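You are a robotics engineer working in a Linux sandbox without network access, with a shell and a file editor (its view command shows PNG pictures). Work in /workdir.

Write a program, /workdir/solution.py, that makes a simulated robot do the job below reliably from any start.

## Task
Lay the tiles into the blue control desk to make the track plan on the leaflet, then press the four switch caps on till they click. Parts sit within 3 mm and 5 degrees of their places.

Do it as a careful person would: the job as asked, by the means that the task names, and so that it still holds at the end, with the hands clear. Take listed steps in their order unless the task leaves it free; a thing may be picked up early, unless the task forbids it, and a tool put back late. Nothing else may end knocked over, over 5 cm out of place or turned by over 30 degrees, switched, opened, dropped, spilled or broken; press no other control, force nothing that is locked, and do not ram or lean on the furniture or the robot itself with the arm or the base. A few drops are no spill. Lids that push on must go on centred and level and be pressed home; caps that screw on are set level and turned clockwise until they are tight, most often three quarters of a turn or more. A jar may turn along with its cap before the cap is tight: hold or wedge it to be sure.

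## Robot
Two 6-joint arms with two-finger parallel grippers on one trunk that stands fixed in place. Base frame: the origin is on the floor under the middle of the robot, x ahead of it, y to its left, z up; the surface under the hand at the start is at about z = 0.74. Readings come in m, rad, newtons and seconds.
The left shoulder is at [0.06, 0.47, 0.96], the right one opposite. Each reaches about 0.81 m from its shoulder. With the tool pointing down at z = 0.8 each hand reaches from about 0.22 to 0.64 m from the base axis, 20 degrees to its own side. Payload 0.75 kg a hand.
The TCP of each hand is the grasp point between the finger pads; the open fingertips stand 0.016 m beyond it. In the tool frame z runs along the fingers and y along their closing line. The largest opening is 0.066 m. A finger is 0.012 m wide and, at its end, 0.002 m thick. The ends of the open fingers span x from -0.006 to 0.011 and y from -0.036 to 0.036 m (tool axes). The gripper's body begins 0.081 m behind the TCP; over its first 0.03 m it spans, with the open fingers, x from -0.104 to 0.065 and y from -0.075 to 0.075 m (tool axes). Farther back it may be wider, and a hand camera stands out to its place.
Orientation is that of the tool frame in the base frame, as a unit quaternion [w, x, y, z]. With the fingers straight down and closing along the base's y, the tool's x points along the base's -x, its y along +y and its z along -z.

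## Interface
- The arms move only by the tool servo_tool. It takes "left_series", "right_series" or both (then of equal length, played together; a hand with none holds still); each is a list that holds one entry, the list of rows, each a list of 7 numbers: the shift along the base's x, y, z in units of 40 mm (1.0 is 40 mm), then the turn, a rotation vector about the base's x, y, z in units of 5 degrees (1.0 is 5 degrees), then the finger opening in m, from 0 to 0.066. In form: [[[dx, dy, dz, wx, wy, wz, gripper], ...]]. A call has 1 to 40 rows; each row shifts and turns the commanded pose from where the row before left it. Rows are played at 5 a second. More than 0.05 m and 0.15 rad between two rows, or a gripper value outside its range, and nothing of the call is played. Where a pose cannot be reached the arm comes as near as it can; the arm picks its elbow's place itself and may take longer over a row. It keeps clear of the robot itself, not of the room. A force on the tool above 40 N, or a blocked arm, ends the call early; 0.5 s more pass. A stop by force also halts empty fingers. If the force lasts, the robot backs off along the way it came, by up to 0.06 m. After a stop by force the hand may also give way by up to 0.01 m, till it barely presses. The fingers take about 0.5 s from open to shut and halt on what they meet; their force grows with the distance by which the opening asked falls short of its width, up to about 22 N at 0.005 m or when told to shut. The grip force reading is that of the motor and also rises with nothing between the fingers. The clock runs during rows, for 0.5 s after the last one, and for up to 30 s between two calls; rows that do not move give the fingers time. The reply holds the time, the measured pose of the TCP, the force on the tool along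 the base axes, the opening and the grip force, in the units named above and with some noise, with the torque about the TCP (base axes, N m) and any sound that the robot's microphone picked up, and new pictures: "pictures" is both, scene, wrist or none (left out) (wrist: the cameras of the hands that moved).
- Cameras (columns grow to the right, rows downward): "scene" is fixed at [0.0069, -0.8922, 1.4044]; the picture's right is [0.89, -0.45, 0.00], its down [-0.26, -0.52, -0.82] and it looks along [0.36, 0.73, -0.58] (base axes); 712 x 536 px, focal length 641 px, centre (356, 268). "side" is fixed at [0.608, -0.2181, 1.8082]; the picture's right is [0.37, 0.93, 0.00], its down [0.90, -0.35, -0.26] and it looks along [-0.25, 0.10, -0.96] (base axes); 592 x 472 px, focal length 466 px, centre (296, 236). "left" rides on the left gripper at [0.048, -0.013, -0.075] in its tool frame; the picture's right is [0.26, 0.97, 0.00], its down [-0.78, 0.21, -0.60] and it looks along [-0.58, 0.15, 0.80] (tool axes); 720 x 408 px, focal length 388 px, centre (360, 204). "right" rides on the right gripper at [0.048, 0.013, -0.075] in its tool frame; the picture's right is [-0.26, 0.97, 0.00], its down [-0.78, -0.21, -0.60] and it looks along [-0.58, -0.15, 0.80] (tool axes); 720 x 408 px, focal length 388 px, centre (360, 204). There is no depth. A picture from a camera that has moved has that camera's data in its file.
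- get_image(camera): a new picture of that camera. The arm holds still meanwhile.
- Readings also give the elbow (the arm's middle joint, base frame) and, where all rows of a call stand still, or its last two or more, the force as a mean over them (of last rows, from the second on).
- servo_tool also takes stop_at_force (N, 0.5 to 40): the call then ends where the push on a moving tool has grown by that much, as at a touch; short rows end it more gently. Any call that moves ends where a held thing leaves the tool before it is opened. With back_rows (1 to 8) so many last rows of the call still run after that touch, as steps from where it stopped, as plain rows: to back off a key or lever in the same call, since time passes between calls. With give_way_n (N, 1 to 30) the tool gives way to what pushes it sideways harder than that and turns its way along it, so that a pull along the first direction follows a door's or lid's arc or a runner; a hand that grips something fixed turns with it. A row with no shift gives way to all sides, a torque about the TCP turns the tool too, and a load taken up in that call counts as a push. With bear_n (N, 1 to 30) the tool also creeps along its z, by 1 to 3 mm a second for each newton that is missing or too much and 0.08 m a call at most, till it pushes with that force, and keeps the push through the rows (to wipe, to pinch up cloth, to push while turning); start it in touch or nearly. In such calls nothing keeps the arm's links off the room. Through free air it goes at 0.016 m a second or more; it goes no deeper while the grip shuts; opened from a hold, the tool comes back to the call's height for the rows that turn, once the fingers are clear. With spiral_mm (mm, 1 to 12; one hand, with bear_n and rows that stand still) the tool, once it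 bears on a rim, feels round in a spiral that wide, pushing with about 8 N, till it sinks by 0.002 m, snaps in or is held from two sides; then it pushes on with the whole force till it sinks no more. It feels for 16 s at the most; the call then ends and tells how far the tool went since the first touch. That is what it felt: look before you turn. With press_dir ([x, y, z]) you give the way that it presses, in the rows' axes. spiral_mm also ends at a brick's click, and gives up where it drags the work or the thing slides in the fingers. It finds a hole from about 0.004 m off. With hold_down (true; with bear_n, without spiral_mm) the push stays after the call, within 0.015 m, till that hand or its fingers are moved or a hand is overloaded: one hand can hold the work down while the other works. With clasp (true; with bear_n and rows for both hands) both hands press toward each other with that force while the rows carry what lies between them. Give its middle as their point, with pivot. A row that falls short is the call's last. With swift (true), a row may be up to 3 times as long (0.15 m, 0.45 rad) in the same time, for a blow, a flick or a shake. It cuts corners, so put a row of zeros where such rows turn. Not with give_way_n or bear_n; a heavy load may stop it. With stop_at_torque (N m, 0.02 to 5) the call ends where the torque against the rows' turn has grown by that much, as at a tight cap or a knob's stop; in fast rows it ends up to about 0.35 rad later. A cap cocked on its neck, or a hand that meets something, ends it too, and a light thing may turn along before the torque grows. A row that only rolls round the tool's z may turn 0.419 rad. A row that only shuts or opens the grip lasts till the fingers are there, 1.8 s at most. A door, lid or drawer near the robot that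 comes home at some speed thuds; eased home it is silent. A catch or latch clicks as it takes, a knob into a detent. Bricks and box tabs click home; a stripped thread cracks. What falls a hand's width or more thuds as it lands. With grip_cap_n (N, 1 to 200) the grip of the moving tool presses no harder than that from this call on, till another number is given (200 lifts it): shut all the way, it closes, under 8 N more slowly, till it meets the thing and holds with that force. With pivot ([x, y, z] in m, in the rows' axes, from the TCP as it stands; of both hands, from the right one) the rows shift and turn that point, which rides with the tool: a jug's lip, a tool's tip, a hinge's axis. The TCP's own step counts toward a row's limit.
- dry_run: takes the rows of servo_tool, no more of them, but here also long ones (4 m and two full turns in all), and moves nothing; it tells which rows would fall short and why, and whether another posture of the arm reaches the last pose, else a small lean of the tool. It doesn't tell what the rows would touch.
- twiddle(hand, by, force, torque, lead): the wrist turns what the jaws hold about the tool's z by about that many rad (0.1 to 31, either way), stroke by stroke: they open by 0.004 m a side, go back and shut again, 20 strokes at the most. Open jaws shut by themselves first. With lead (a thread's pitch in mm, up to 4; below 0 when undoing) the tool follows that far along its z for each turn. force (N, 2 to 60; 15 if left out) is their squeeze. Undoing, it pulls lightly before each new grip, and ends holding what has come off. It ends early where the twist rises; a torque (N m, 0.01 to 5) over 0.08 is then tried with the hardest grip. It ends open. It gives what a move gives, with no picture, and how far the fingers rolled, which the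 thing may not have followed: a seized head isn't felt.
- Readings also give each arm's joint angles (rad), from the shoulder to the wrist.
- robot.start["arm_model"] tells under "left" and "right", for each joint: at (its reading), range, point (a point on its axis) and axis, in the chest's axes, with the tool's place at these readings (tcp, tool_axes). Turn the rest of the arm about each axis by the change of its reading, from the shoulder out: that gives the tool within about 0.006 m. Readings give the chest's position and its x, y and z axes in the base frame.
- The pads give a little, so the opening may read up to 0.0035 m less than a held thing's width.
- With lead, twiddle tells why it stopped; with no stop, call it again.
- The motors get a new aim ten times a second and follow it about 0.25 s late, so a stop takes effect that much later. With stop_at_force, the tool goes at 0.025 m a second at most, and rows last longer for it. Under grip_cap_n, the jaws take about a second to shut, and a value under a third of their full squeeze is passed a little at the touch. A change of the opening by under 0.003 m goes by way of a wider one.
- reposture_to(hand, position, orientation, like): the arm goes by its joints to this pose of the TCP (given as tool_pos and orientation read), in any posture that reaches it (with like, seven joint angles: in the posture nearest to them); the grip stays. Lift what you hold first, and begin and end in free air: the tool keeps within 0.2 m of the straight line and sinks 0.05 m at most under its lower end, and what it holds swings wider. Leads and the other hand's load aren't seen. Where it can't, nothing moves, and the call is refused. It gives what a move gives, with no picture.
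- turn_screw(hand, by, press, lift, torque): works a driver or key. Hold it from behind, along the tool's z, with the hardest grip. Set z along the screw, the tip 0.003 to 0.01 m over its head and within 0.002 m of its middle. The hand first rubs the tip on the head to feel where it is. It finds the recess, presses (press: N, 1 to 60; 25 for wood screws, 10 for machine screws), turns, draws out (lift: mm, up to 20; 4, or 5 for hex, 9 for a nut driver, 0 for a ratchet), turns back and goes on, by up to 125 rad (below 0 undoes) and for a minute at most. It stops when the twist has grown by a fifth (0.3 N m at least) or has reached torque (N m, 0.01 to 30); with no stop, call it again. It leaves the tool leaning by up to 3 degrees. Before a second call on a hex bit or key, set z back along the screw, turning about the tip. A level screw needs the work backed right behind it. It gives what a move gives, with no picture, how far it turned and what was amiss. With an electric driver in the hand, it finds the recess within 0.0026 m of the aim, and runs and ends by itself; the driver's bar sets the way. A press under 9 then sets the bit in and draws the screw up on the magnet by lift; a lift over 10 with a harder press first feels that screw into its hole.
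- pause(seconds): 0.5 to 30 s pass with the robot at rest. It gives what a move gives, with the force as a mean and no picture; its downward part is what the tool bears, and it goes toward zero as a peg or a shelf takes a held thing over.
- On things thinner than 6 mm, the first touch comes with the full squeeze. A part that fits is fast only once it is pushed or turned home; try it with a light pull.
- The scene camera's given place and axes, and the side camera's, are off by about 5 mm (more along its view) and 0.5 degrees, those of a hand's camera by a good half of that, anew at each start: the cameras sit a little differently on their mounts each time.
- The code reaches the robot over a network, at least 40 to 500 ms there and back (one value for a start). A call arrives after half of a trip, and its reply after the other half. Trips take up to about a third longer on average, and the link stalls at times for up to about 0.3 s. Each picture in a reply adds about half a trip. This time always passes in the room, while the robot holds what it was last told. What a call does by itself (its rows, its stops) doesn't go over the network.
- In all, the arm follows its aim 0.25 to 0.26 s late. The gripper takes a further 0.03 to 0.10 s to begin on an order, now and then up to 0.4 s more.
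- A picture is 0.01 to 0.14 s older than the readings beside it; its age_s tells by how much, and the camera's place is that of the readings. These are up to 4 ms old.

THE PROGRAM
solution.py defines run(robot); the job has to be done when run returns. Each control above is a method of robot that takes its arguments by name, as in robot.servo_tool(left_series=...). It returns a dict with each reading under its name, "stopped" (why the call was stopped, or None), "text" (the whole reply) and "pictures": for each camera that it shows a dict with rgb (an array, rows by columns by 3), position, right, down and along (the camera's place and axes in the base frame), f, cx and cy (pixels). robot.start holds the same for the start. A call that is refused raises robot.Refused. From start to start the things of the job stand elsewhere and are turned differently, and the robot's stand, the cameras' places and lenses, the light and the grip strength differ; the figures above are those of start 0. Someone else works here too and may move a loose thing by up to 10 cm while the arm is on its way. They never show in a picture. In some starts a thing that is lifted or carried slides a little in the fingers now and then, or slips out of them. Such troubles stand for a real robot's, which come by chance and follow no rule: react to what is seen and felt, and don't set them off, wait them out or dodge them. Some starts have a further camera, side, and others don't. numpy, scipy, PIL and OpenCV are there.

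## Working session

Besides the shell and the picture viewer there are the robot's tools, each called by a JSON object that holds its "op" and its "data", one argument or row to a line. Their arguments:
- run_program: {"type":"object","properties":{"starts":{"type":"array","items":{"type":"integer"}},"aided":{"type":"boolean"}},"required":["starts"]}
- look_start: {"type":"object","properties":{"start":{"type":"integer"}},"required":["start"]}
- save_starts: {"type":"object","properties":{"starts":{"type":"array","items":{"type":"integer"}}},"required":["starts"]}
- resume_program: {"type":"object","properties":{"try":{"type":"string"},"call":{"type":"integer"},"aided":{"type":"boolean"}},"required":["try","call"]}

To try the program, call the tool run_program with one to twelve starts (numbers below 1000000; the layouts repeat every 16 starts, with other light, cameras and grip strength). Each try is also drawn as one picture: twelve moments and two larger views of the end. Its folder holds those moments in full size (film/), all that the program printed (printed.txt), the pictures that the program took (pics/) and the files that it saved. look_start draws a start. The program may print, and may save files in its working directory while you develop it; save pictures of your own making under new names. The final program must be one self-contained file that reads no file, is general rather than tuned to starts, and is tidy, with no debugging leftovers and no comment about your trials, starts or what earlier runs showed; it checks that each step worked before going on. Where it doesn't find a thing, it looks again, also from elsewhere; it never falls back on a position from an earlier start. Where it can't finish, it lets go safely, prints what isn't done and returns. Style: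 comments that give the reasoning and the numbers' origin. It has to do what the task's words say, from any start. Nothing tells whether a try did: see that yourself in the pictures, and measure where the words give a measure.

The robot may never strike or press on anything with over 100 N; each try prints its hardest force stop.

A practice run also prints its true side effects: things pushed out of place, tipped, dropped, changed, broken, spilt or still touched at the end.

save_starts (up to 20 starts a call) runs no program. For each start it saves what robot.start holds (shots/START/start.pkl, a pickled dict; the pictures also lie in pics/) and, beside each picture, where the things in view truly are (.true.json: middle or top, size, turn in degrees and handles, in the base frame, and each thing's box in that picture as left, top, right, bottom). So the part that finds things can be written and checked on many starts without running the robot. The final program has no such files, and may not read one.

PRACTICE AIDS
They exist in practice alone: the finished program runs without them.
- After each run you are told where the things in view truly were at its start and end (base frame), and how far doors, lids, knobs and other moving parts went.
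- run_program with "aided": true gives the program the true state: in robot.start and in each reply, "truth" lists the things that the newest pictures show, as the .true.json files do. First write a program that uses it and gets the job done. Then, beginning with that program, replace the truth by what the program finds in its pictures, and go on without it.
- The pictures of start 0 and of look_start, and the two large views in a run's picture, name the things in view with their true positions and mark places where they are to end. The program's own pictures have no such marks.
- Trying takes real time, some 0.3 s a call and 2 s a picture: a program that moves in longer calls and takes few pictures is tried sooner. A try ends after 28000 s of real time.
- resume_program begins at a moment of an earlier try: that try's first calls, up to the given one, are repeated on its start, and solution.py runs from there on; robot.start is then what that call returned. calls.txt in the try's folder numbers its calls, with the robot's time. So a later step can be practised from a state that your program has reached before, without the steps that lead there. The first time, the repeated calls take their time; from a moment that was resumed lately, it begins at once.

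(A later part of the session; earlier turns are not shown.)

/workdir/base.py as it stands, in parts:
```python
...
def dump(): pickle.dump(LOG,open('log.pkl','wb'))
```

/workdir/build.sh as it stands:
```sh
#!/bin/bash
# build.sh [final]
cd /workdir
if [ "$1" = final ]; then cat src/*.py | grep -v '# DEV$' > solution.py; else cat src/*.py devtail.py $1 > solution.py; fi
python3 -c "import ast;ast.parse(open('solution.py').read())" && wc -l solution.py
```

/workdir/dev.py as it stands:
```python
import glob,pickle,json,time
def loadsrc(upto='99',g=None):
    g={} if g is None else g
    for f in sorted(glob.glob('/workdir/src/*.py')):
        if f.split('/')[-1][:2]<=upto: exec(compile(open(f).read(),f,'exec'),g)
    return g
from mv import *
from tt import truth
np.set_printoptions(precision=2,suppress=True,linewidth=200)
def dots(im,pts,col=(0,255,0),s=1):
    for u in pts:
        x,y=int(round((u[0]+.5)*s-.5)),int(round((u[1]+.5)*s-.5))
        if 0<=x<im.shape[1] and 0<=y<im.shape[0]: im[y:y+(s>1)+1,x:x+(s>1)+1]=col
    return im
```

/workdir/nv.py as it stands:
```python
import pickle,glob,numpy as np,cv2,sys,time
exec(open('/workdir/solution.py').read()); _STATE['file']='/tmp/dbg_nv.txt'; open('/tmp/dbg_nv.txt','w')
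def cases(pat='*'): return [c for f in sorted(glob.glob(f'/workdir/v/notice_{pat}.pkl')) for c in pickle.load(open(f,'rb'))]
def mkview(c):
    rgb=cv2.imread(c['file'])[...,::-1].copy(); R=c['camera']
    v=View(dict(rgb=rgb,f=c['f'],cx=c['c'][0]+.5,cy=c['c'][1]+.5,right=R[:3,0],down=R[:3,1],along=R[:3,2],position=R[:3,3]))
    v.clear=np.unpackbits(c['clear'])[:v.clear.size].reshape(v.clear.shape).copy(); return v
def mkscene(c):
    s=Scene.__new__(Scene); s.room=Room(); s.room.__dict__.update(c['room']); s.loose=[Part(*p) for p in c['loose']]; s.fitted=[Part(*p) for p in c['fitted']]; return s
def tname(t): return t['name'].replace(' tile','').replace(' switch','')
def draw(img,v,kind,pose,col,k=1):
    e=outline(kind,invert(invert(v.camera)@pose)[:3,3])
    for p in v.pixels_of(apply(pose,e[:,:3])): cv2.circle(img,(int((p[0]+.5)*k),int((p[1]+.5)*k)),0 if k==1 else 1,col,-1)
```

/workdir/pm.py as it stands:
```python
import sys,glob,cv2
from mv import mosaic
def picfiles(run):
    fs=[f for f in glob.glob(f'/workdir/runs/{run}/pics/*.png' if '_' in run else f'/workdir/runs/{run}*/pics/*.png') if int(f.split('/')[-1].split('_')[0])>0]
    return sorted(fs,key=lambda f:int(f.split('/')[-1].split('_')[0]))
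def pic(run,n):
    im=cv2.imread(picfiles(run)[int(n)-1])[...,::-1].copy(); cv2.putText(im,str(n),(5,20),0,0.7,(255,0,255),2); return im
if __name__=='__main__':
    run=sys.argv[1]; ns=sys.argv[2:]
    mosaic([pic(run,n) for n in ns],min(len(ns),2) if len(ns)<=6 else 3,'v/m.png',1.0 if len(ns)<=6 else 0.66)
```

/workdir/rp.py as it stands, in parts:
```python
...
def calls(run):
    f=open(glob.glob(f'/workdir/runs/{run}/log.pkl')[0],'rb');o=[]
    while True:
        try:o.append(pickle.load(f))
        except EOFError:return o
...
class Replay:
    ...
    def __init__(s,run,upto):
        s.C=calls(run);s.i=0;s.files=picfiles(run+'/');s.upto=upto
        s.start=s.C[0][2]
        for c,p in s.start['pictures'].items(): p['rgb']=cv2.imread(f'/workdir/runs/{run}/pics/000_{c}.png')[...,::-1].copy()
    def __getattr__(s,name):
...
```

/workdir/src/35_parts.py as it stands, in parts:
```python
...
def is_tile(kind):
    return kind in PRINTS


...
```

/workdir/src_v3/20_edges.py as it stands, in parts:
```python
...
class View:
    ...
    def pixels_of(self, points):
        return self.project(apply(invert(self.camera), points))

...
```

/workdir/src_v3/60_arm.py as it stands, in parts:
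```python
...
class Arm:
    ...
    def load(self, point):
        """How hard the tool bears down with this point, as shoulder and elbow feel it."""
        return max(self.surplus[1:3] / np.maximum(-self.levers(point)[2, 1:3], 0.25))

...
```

{"op": "run_program", "data": {
  "starts": [0,1,4,5,6,9,12,13],
  "aided": true
}}

```text
start 0: the program ran to its end; ended at 833 s after 464 calls; force stops 0; side effects: none; picture: runs/015_start0/film.png
truly, at the start (base frame, m): buffer stop tile middle [0.372, -0.448, 0.751], turned -139.0 degrees; platform tile middle [0.55, 0.155, 0.751], turned 4.0 degrees; curve tile middle [0.458, -0.379, 0.751], turned 88.0 degrees; engine shed tile middle [0.632, 0.145, 0.751], turned 136.0 degrees; signal tile middle [0.297, 0.02, 0.751], turned -169.0 degrees; points tile middle [0.629, -0.421, 0.751], turned -179.0 degrees; points tile middle [0.478, 0.006, 0.751], turned -49.0 degrees; mirrored points tile middle [0.253, -0.096, 0.751], turned -100.0 degrees; blank tile middle [0.456, -0.481, 0.751], turned 76.0 degrees; curve tile middle [0.307, 0.094, 0.751], turned 80.0 degrees; straight tile middle [0.403, 0.134, 0.751], turned -120.0 degrees; turntable tile middle [0.37, -0.331, 0.751], turned 12.0 degrees; black switch cap middle [0.309, -0.148, 0.748], turned -178.0 degrees; black switch cap middle [0.422, -0.556, 0.748], turned 11.0 degrees; black switch cap middle [0.577, -0.474, 0.748], turned 151.0 degrees; green switch cap middle [0.452, 0.068, 0.748], turned -103.0 degrees
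truly, at the end (base frame, m): buffer stop tile middle [0.481, -0.086, 0.765], turned 90.0 degrees; platform tile middle [0.481, -0.132, 0.765], turned -90.0 degrees; curve tile middle [0.481, -0.178, 0.765], turned 0.0 degrees; engine shed tile middle [0.481, -0.224, 0.765], turned 0.0 degrees; signal tile middle [0.435, -0.086, 0.765], turned -90.0 degrees; points tile middle [0.435, -0.178, 0.765], turned 90.0 degrees; points tile middle [0.435, -0.132, 0.765], turned -90.0 degrees; mirrored points tile middle [0.435, -0.224, 0.765], turned -90.0 degrees; blank tile middle [0.287, -0.099, 0.751], turned 149.0 degrees; curve tile middle [0.489, -0.026, 0.759], turned 72.0 degrees; straight tile middle [0.38, 0.012, 0.751], turned 150.0 degrees; turntable tile middle [0.462, -0.308, 0.751], turned -44.0 degrees; black switch cap middle [0.326, -0.03, 0.748], turned -134.0 degrees; black switch cap middle [0.464, -0.159, 0.786], turned 88.0 degrees; black switch cap middle [0.401, -0.296, 0.75], turned 175.0 degrees; green switch cap middle [0.263, -0.138, 0.75], turned 69.0 degrees

start 1: the program ran to its end; ended at 1022 s after 487 calls; force stops 0; side effects: none; picture: runs/015_start1/film.png
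truly, at the start (base frame, m): buffer stop tile middle [0.256, -0.216, 0.751], turned -27.0 degrees; platform tile middle [0.432, 0.243, 0.751], turned 92.0 degrees; curve tile middle [0.423, -0.293, 0.751], turned -67.0 degrees; engine shed tile middle [0.459, 0.153, 0.751], turned -145.0 degrees; signal tile middle [0.248, -0.054, 0.751], turned -22.0 degrees; points tile middle [0.261, -0.436, 0.751], turned -129.0 degrees; points tile middle [0.592, 0.181, 0.751], turned 175.0 degrees; mirrored points tile middle [0.33, 0.065, 0.751], turned 167.0 degrees; blank tile middle [0.609, -0.448, 0.751], turned 142.0 degrees; curve tile middle [0.372, 0.171, 0.751], turned 111.0 degrees; straight tile middle [0.215, 0.17, 0.751], turned 94.0 degrees; turntable tile middle [0.343, -0.422, 0.751], turned -27.0 degrees; black switch cap middle [0.291, 0.131, 0.748], turned -17.0 degrees; black switch cap middle [0.292, -0.308, 0.748], turned -166.0 degrees; black switch cap middle [0.487, -0.285, 0.748], turned 37.0 degrees; green switch cap middle [0.419, 0.041, 0.748], turned -44.0 degrees
truly, at the end (base frame, m): buffer stop tile middle [0.431, -0.036, 0.765], turned 90.0 degrees; platform tile middle [0.431, -0.082, 0.765], turned -90.0 degrees; curve tile middle [0.431, -0.128, 0.765], turned 0.0 degrees; engine shed tile middle [0.431, -0.174, 0.765], turned 0.0 degrees; signal tile middle [0.385, -0.036, 0.765], turned -90.0 degrees; points tile middle [0.227, -0.408, 0.751], turned -147.0 degrees; points tile middle [0.485, 0.031, 0.751], turned 174.0 degrees; mirrored points tile middle [0.22, -0.045, 0.751], turned 12.0 degrees; blank tile middle [0.296, -0.521, 0.751], turned -131.0 degrees; curve tile middle [0.429, 0.198, 0.751], turned 89.0 degrees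; straight tile middle [0.391, 0.024, 0.759], turned 66.0 degrees; turntable tile middle [0.359, -0.206, 0.777], turned -25.0 degrees; black switch cap middle [0.453, 0.031, 0.75], turned -97.0 degrees; black switch cap middle [0.34, -0.084, 0.764], turned -93.0 degrees; black switch cap middle [0.308, -0.206, 0.774], turned -148.0 degrees; green switch cap middle [0.44, -0.118, 0.784], turned -25.0 degrees

start 4: the program ran to its end; ended at 756 s after 314 calls; force stops 0; side effects: none; picture: runs/015_start4/film.png
truly, at the start (base frame, m): buffer stop tile middle [0.323, -0.251, 0.751], turned 179.0 degrees; platform tile middle [0.679, 0.233, 0.751], turned -128.0 degrees; curve tile middle [0.455, -0.239, 0.751], turned 29.0 degrees; engine shed tile middle [0.402, 0.211, 0.751], turned -84.0 degrees; signal tile middle [0.29, 0.095, 0.751], turned -179.0 degrees; points tile middle [0.467, -0.35, 0.751], turned -30.0 degrees; points tile middle [0.44, 0.125, 0.751], turned -21.0 degrees; mirrored points tile middle [0.235, -0.175, 0.751], turned -128.0 degrees; blank tile middle [0.217, -0.3, 0.751], turned -87.0 degrees; curve tile middle [0.477, 0.224, 0.751], turned 101.0 degrees; straight tile middle [0.255, 0.176, 0.751], turned -180.0 degrees; turntable tile middle [0.376, -0.354, 0.751], turned 10.0 degrees; black switch cap middle [0.617, 0.194, 0.748], turned 95.0 degrees; black switch cap middle [0.384, -0.232, 0.748], turned -175.0 degrees; black switch cap middle [0.537, -0.361, 0.748], turned -150.0 degrees; green switch cap middle [0.291, 0.234, 0.748], turned 14.0 degrees
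truly, at the end (base frame, m): buffer stop tile middle [0.215, 0.058, 0.751], turned -123.0 degrees; platform tile middle [0.409, -0.046, 0.777], turned -102.0 degrees; curve tile middle [0.365, -0.099, 0.777], turned 47.0 degrees; engine shed tile middle [0.25, 0.006, 0.751], turned -112.0 degrees; signal tile middle [0.316, 0.126, 0.751], turned 135.0 degrees; points tile middle [0.455, -0.291, 0.751], turned -28.0 degrees; points tile middle [0.42, -0.198, 0.751], turned 149.0 degrees; mirrored points tile middle [0.235, -0.175, 0.751], turned -128.0 degrees; blank tile middle [0.217, -0.3, 0.751], turned -87.0 degrees; curve tile middle [0.386, 0.001, 0.777], turned 137.0 degrees; straight tile middle [0.327, 0.013, 0.777], turned -137.0 degrees; turntable tile middle [0.376, -0.354, 0.751], turned 10.0 degrees; black switch cap middle [0.454, -0.003, 0.774], turned 102.0 degrees; black switch cap middle [0.441, -0.173, 0.748], turned -150.0 degrees; black switch cap middle [0.407, -0.107, 0.774], turned -174.0 degrees; green switch cap middle [0.353, 0.221, 0.75], turned 40.0 degrees

start 5: the program ran to its end; ended at 698 s after 310 calls; force stops 0; side effects: none; picture: runs/015_start5/film.png
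truly, at the start (base frame, m): buffer stop tile middle [0.557, -0.469, 0.751], turned -15.0 degrees; platform tile middle [0.549, 0.213, 0.751], turned -23.0 degrees; curve tile middle [0.549, -0.548, 0.751], turned -90.0 degrees; engine shed tile middle [0.423, 0.211, 0.751], turned -25.0 degrees; signal tile middle [0.321, -0.1, 0.751], turned -105.0 degrees; points tile middle [0.467, -0.377, 0.751], turned -89.0 degrees; points tile middle [0.546, 0.061, 0.751], turned 119.0 degrees; mirrored points tile middle [0.334, -0.181, 0.751], turned -63.0 degrees; blank tile middle [0.676, -0.44, 0.751], turned 16.0 degrees; curve tile middle [0.409, 0.123, 0.751], turned -114.0 degrees; straight tile middle [0.285, -0.021, 0.751], turned -86.0 degrees; turntable tile middle [0.556, -0.291, 0.751], turned 16.0 degrees; black switch cap middle [0.486, 0.044, 0.748], turned -127.0 degrees; black switch cap middle [0.329, -0.247, 0.748], turned 159.0 degrees; black switch cap middle [0.42, -0.443, 0.748], turned -13.0 degrees; green switch cap middle [0.554, 0.123, 0.748], turned -125.0 degrees
truly, at the end (base frame, m): buffer stop tile middle [0.516, -0.337, 0.751], turned -162.0 degrees; platform tile middle [0.547, 0.211, 0.751], turned -16.0 degrees; curve tile middle [0.429, -0.159, 0.786], turned -24.0 degrees; engine shed tile middle [0.538, 0.274, 0.751], turned -9.0 degrees; signal tile middle [0.317, -0.098, 0.751], turned -103.0 degrees; points tile middle [0.507, -0.318, 0.773], turned -40.0 degrees; points tile middle [0.353, 0.136, 0.751], turned 159.0 degrees; mirrored points tile middle [0.332, -0.182, 0.751], turned -61.0 degrees; blank tile middle [0.676, -0.44, 0.751], turned 16.0 degrees; curve tile middle [0.457, 0.026, 0.751], turned -90.0 degrees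; straight tile middle [0.35, -0.136, 0.759], turned -147.0 degrees; turntable tile middle [0.556, -0.291, 0.751], turned 16.0 degrees; black switch cap middle [0.475, -0.163, 0.773], turned -162.0 degrees; black switch cap middle [0.529, -0.179, 0.764], turned 90.0 degrees; black switch cap middle [0.387, -0.112, 0.748], turned -11.0 degrees; green switch cap middle [0.368, -0.037, 0.748], turned -37.0 degrees

start 6: the program ran to its end; ended at 678 s after 333 calls; force stops 0; side effects: none; picture: runs/015_start6/film.png
truly, at the start (base frame, m): buffer stop tile middle [0.447, -0.209, 0.751], turned 167.0 degrees; platform tile middle [0.544, 0.099, 0.751], turned -20.0 degrees; curve tile middle [0.328, -0.096, 0.751], turned -91.0 degrees; engine shed tile middle [0.315, 0.194, 0.751], turned 120.0 degrees; signal tile middle [0.306, 0.016, 0.751], turned -165.0 degrees; points tile middle [0.583, -0.216, 0.751], turned -109.0 degrees; points tile middle [0.582, 0.239, 0.751], turned 176.0 degrees; mirrored points tile middle [0.288, -0.298, 0.751], turned -27.0 degrees; blank tile middle [0.342, -0.402, 0.751], turned -66.0 degrees; curve tile middle [0.486, 0.182, 0.751], turned -90.0 degrees; straight tile middle [0.441, 0.268, 0.751], turned -1.0 degrees; turntable tile middle [0.605, -0.314, 0.751], turned -18.0 degrees; black switch cap middle [0.72, 0.284, 0.748], turned 2.0 degrees; black switch cap middle [0.635, -0.375, 0.748], turned -117.0 degrees; black switch cap middle [0.605, -0.046, 0.748], turned 7.0 degrees; green switch cap middle [0.446, 0.089, 0.748], turned 156.0 degrees
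truly, at the end (base frame, m): buffer stop tile middle [0.332, -0.091, 0.751], turned 7.0 degrees; platform tile middle [0.497, 0.021, 0.777], turned -28.0 degrees; curve tile middle [0.406, -0.418, 0.751], turned -62.0 degrees; engine shed tile middle [0.434, 0.288, 0.751], turned -163.0 degrees; signal tile middle [0.294, 0.012, 0.751], turned 160.0 degrees; points tile middle [0.475, -0.187, 0.751], turned -97.0 degrees; points tile middle [0.375, 0.184, 0.751], turned 151.0 degrees; mirrored points tile middle [0.529, -0.181, 0.757], turned 0.0 degrees; blank tile middle [0.343, -0.402, 0.751], turned -66.0 degrees; curve tile middle [0.376, -0.015, 0.751], turned 85.0 degrees; straight tile middle [0.463, 0.148, 0.751], turned 126.0 degrees; turntable tile middle [0.441, -0.018, 0.777], turned 11.0 degrees; black switch cap middle [0.686, 0.248, 0.748], turned 128.0 degrees; black switch cap middle [0.397, -0.208, 0.748], turned -131.0 degrees; black switch cap middle [0.597, -0.035, 0.748], turned -14.0 degrees; green switch cap middle [0.446, 0.089, 0.748], turned 156.0 degrees

start 9: the program ran to its end; ended at 787 s after 433 calls; force stops 0; side effects: none; picture: runs/015_start9/film.png
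truly, at the start (base frame, m): buffer stop tile middle [0.245, -0.199, 0.751], turned -151.0 degrees; platform tile middle [0.423, 0.0, 0.751], turned -176.0 degrees; curve tile middle [0.485, -0.528, 0.751], turned -14.0 degrees; engine shed tile middle [0.459, 0.082, 0.751], turned -72.0 degrees; signal tile middle [0.233, 0.022, 0.751], turned -169.0 degrees; points tile middle [0.301, -0.468, 0.751], turned -126.0 degrees; points tile middle [0.425, 0.162, 0.751], turned 1.0 degrees; mirrored points tile middle [0.389, -0.407, 0.751], turned 81.0 degrees; blank tile middle [0.412, -0.322, 0.751], turned -63.0 degrees; curve tile middle [0.251, -0.129, 0.751], turned -87.0 degrees; straight tile middle [0.327, 0.105, 0.751], turned 18.0 degrees; turntable tile middle [0.334, -0.331, 0.751], turned -36.0 degrees; black switch cap middle [0.502, -0.041, 0.748], turned -20.0 degrees; black switch cap middle [0.459, -0.466, 0.748], turned -103.0 degrees; black switch cap middle [0.198, -0.274, 0.748], turned -58.0 degrees; green switch cap middle [0.392, 0.095, 0.748], turned -86.0 degrees
truly, at the end (base frame, m): buffer stop tile middle [0.431, -0.086, 0.765], turned 90.0 degrees; platform tile middle [0.431, -0.132, 0.765], turned -90.0 degrees; curve tile middle [0.37, -0.251, 0.777], turned 134.0 degrees; engine shed tile middle [0.431, -0.224, 0.765], turned 0.0 degrees; signal tile middle [0.385, -0.086, 0.765], turned -90.0 degrees; points tile middle [0.386, -0.284, 0.751], turned -90.0 degrees; points tile middle [0.4, 0.002, 0.751], turned -112.0 degrees; mirrored points tile middle [0.332, -0.302, 0.751], turned 88.0 degrees; blank tile middle [0.425, -0.336, 0.751], turned -51.0 degrees; curve tile middle [0.431, -0.178, 0.765], turned 0.0 degrees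; straight tile middle [0.344, -0.183, 0.777], turned -122.0 degrees; turntable tile middle [0.422, -0.23, 0.788], turned -36.0 degrees; black switch cap middle [0.321, -0.143, 0.774], turned -25.0 degrees; black switch cap middle [0.415, -0.088, 0.786], turned -104.0 degrees; black switch cap middle [0.282, -0.079, 0.75], turned -90.0 degrees; green switch cap middle [0.333, -0.126, 0.764], turned -104.0 degrees

start 12: the program ran to its end; ended at 1279 s after 571 calls; force stops 0; side effects: none; picture: runs/015_start12/film.png
truly, at the start (base frame, m): buffer stop tile middle [0.626, -0.327, 0.751], turned -157.0 degrees; platform tile middle [0.374, 0.161, 0.751], turned 163.0 degrees; curve tile middle [0.269, -0.276, 0.751], turned 94.0 degrees; engine shed tile middle [0.519, 0.204, 0.751], turned -177.0 degrees; signal tile middle [0.239, 0.035, 0.751], turned 177.0 degrees; points tile middle [0.471, -0.297, 0.751], turned 71.0 degrees; points tile middle [0.689, 0.318, 0.751], turned -58.0 degrees; mirrored points tile middle [0.31, 0.255, 0.751], turned 168.0 degrees; blank tile middle [0.336, -0.202, 0.751], turned -82.0 degrees; curve tile middle [0.483, 0.308, 0.751], turned 20.0 degrees; straight tile middle [0.264, 0.125, 0.751], turned 109.0 degrees; turntable tile middle [0.397, -0.397, 0.751], turned 39.0 degrees; black switch cap middle [0.436, 0.245, 0.748], turned -81.0 degrees; black switch cap middle [0.449, -0.173, 0.748], turned -85.0 degrees; black switch cap middle [0.546, -0.282, 0.748], turned -126.0 degrees; green switch cap middle [0.553, 0.024, 0.748], turned -164.0 degrees
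truly, at the end (base frame, m): buffer stop tile middle [0.481, 0.064, 0.765], turned 90.0 degrees; platform tile middle [0.481, 0.018, 0.765], turned -90.0 degrees; curve tile middle [0.481, -0.028, 0.765], turned 0.0 degrees; engine shed tile middle [0.481, -0.074, 0.765], turned 0.0 degrees; signal tile middle [0.435, 0.064, 0.765], turned -90.0 degrees; points tile middle [0.435, 0.018, 0.765], turned -90.0 degrees; points tile middle [0.435, -0.028, 0.765], turned 90.0 degrees; mirrored points tile middle [0.435, -0.074, 0.765], turned -90.0 degrees; blank tile middle [0.389, 0.064, 0.765], turned 180.0 degrees; curve tile middle [0.389, 0.018, 0.765], turned -180.0 degrees; straight tile middle [0.389, -0.028, 0.765], turned -90.0 degrees; turntable tile middle [0.389, -0.074, 0.765], turned -90.0 degrees; black switch cap middle [0.407, -0.063, 0.784], turned -90.0 degrees; black switch cap middle [0.258, -0.008, 0.748], turned -85.0 degrees; black switch cap middle [0.433, -0.13, 0.75], turned -41.0 degrees; green switch cap middle [0.413, 0.068, 0.785], turned -147.0 degrees

start 13: the program ran to its end; ended at 717 s after 311 calls; force stops 0; side effects: none; picture: runs/015_start13/film.png
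truly, at the start (base frame, m): buffer stop tile middle [0.385, -0.25, 0.751], turned -107.0 degrees; platform tile middle [0.361, 0.115, 0.751], turned -134.0 degrees; curve tile middle [0.29, -0.231, 0.751], turned 177.0 degrees; engine shed tile middle [0.456, 0.243, 0.751], turned 59.0 degrees; signal tile middle [0.233, 0.006, 0.751], turned 31.0 degrees; points tile middle [0.465, -0.255, 0.751], turned -80.0 degrees; points tile middle [0.483, 0.099, 0.751], turned -1.0 degrees; mirrored points tile middle [0.223, -0.091, 0.751], turned 70.0 degrees; blank tile middle [0.669, -0.35, 0.751], turned -144.0 degrees; curve tile middle [0.561, 0.223, 0.751], turned -131.0 degrees; straight tile middle [0.312, 0.199, 0.751], turned -139.0 degrees; turntable tile middle [0.351, -0.376, 0.751], turned 102.0 degrees; black switch cap middle [0.264, 0.133, 0.748], turned 112.0 degrees; black switch cap middle [0.609, -0.325, 0.748], turned 173.0 degrees; black switch cap middle [0.435, -0.341, 0.748], turned 79.0 degrees; green switch cap middle [0.379, 0.198, 0.748], turned 55.0 degrees
truly, at the end (base frame, m): buffer stop tile middle [0.364, -0.096, 0.777], turned -131.0 degrees; platform tile middle [0.32, 0.198, 0.773], turned -122.0 degrees; curve tile middle [0.29, -0.231, 0.751], turned 177.0 degrees; engine shed tile middle [0.267, 0.12, 0.751], turned 160.0 degrees; signal tile middle [0.207, -0.035, 0.751], turned -64.0 degrees; points tile middle [0.249, 0.017, 0.751], turned -103.0 degrees; points tile middle [0.311, 0.01, 0.777], turned 17.0 degrees; mirrored points tile middle [0.223, -0.091, 0.751], turned 70.0 degrees; blank tile middle [0.626, -0.309, 0.751], turned -142.0 degrees; curve tile middle [0.498, 0.194, 0.751], turned -104.0 degrees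; straight tile middle [0.312, 0.2, 0.751], turned -139.0 degrees; turntable tile middle [0.227, -0.158, 0.751], turned 128.0 degrees; black switch cap middle [0.425, 0.256, 0.75], turned 60.0 degrees; black switch cap middle [0.347, 0.015, 0.764], turned -179.0 degrees; black switch cap middle [0.266, -0.07, 0.75], turned 19.0 degrees; green switch cap middle [0.356, 0.078, 0.75], turned 151.0 degrees
```

```bash
cd /workdir && cat > t48.py <<'E'
from rp import *
import collections
allc=[]
for d in sorted(glob.glob('runs/015_start*')):
    run=d[5:]; C=calls(run); files=picfiles(run+'/'); D=pickle.load(open(d+'/drops.pkl','rb'))
    for k in sorted({c['k'] for c in D}):
        cs=[c for c in D if c['k']==k]
        # things seen after the drop that were not at that place before
        n0=cs[0]['n']; kind=cs[0]['kind']
        nm=lambda t:t['name'].replace(' tile','').replace(' switch','')
        before=[t for n in range(n0-1) for t in (C[n][2].get('truth') or []) if nm(t)==kind and C[n][2]['pictures']]
        after=[t for c in cs for t in C[c['n']][2]['truth'] if nm(t)==kind and not any(np.linalg.norm(np.subtract(t['centre'],b['centre']))<.0015 for b in before)]
        if not after: print(run,k,kind,'LOST'); continue
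        t=min(after[::-1],key=lambda t:round(np.linalg.norm(t['centre'][:2]-cs[0]['near'][:2,3]),1))
        for c in cs: c.update(run=run,file=files[c['p']-1],truth=C[c['n']][2]['truth'],t=t)
        allc+=cs
pickle.dump(allc,open('v/drop.pkl','wb'))
for tile in (1,0):
    L=[(c['t']['tilt'],int(c['t']['centre'][2]*1000-740),int(1000*np.linalg.norm(c['t']['centre'][:2]-c['near'][:2,3]))) for c in allc[::3] if ('cap' not in c['kind'])==tile]
    print(len(L),sorted(L))
E
python3 t48.py
```

```text
63 [(0, 11, 5), (0, 11, 6), (0, 11, 7), (0, 11, 13), (0, 11, 16), (0, 11, 26), (0, 11, 26), (0, 11, 27), (0, 11, 29), (0, 11, 32), (0, 11, 36), (0, 11, 40), (0, 11, 42), (0, 11, 46), (0, 11, 48), (0, 11, 51), (0, 11, 59), (0, 11, 62), (0, 11, 68), (0, 11, 69), (0, 11, 85), (0, 11, 86), (0, 11, 97), (0, 11, 103), (0, 11, 149), (0, 11, 152), (0, 37, 2), (0, 37, 7), (0, 37, 12), (0, 37, 20), (0, 37, 22), (0, 37, 26), (0, 37, 27), (0, 48, 20), (1, 33, 11), (2, 33, 19), (5, 23, 22), (16, 15, 22), (17, 37, 61), (18, 41, 40), (27, 17, 36), (38, 37, 18), (42, 37, 45), (47, 19, 43), (47, 19, 46), (48, 45, 30), (50, 19, 31), (50, 19, 43), (54, 19, 28), (147, 21, 71), (165, 43, 37), (179, 11, 37), (179, 11, 60), (179, 11, 78), (180, 11, 40), (180, 11, 45), (180, 11, 56), (180, 11, 57), (180, 11, 58), (180, 11, 64), (180, 11, 66), (180, 11, 77), (180, 11, 91)]
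41 [(0, 8, 6), (0, 8, 12), (0, 8, 17), (0, 8, 19), (0, 8, 19), (0, 8, 21), (0, 8, 24), (0, 8, 29), (0, 8, 30), (0, 8, 68), (0, 8, 89), (0, 8, 101), (0, 34, 8), (0, 34, 16), (0, 34, 18), (0, 34, 25), (0, 34, 27), (0, 44, 18), (0, 44, 26), (2, 45, 3), (3, 30, 11), (90, 10, 9), (90, 10, 10), (90, 10, 12), (90, 10, 14), (90, 10, 25), (90, 10, 37), (90, 10, 46), (90, 10, 47), (90, 10, 83), (90, 24, 18), (90, 24, 21), (90, 46, 22), (90, 46, 23), (111, 33, 2), (146, 26, 25), (180, 8, 27), (180, 8, 38), (180, 8, 45), (180, 8, 57), (180, 8, 74)]
```

```bash
cd /workdir && cat > t49.py <<'E'
from nv import *
D=pickle.load(open('v/drop.pkl','rb'))
def crop(c,r):
    v=mkview(c); p=v.pixels_of(np.array(c['t']['centre'])); img=cv2.imread(c['file'])
    return cv2.resize(cv2.getRectSubPix(img,(2*r,2*r),tuple(p)),(200,200),interpolation=cv2.INTER_CUBIC)
A=[crop(c,65) for c in D[::3] if is_tile(c['kind']) and c['t']['tilt']>100][:14]
B=[crop(c,33) for c in D[::3] if not is_tile(c['kind']) and c['t']['tilt']>60][:21]
B+=[B[0]*0]*(21-len(B))
X=A+B
cv2.imwrite('v/m.png',np.vstack([np.hstack(X[i:i+7]) for i in range(0,35,7)]))
E
./build.sh; python3 t49.py
```

```text
1907 solution.py
```

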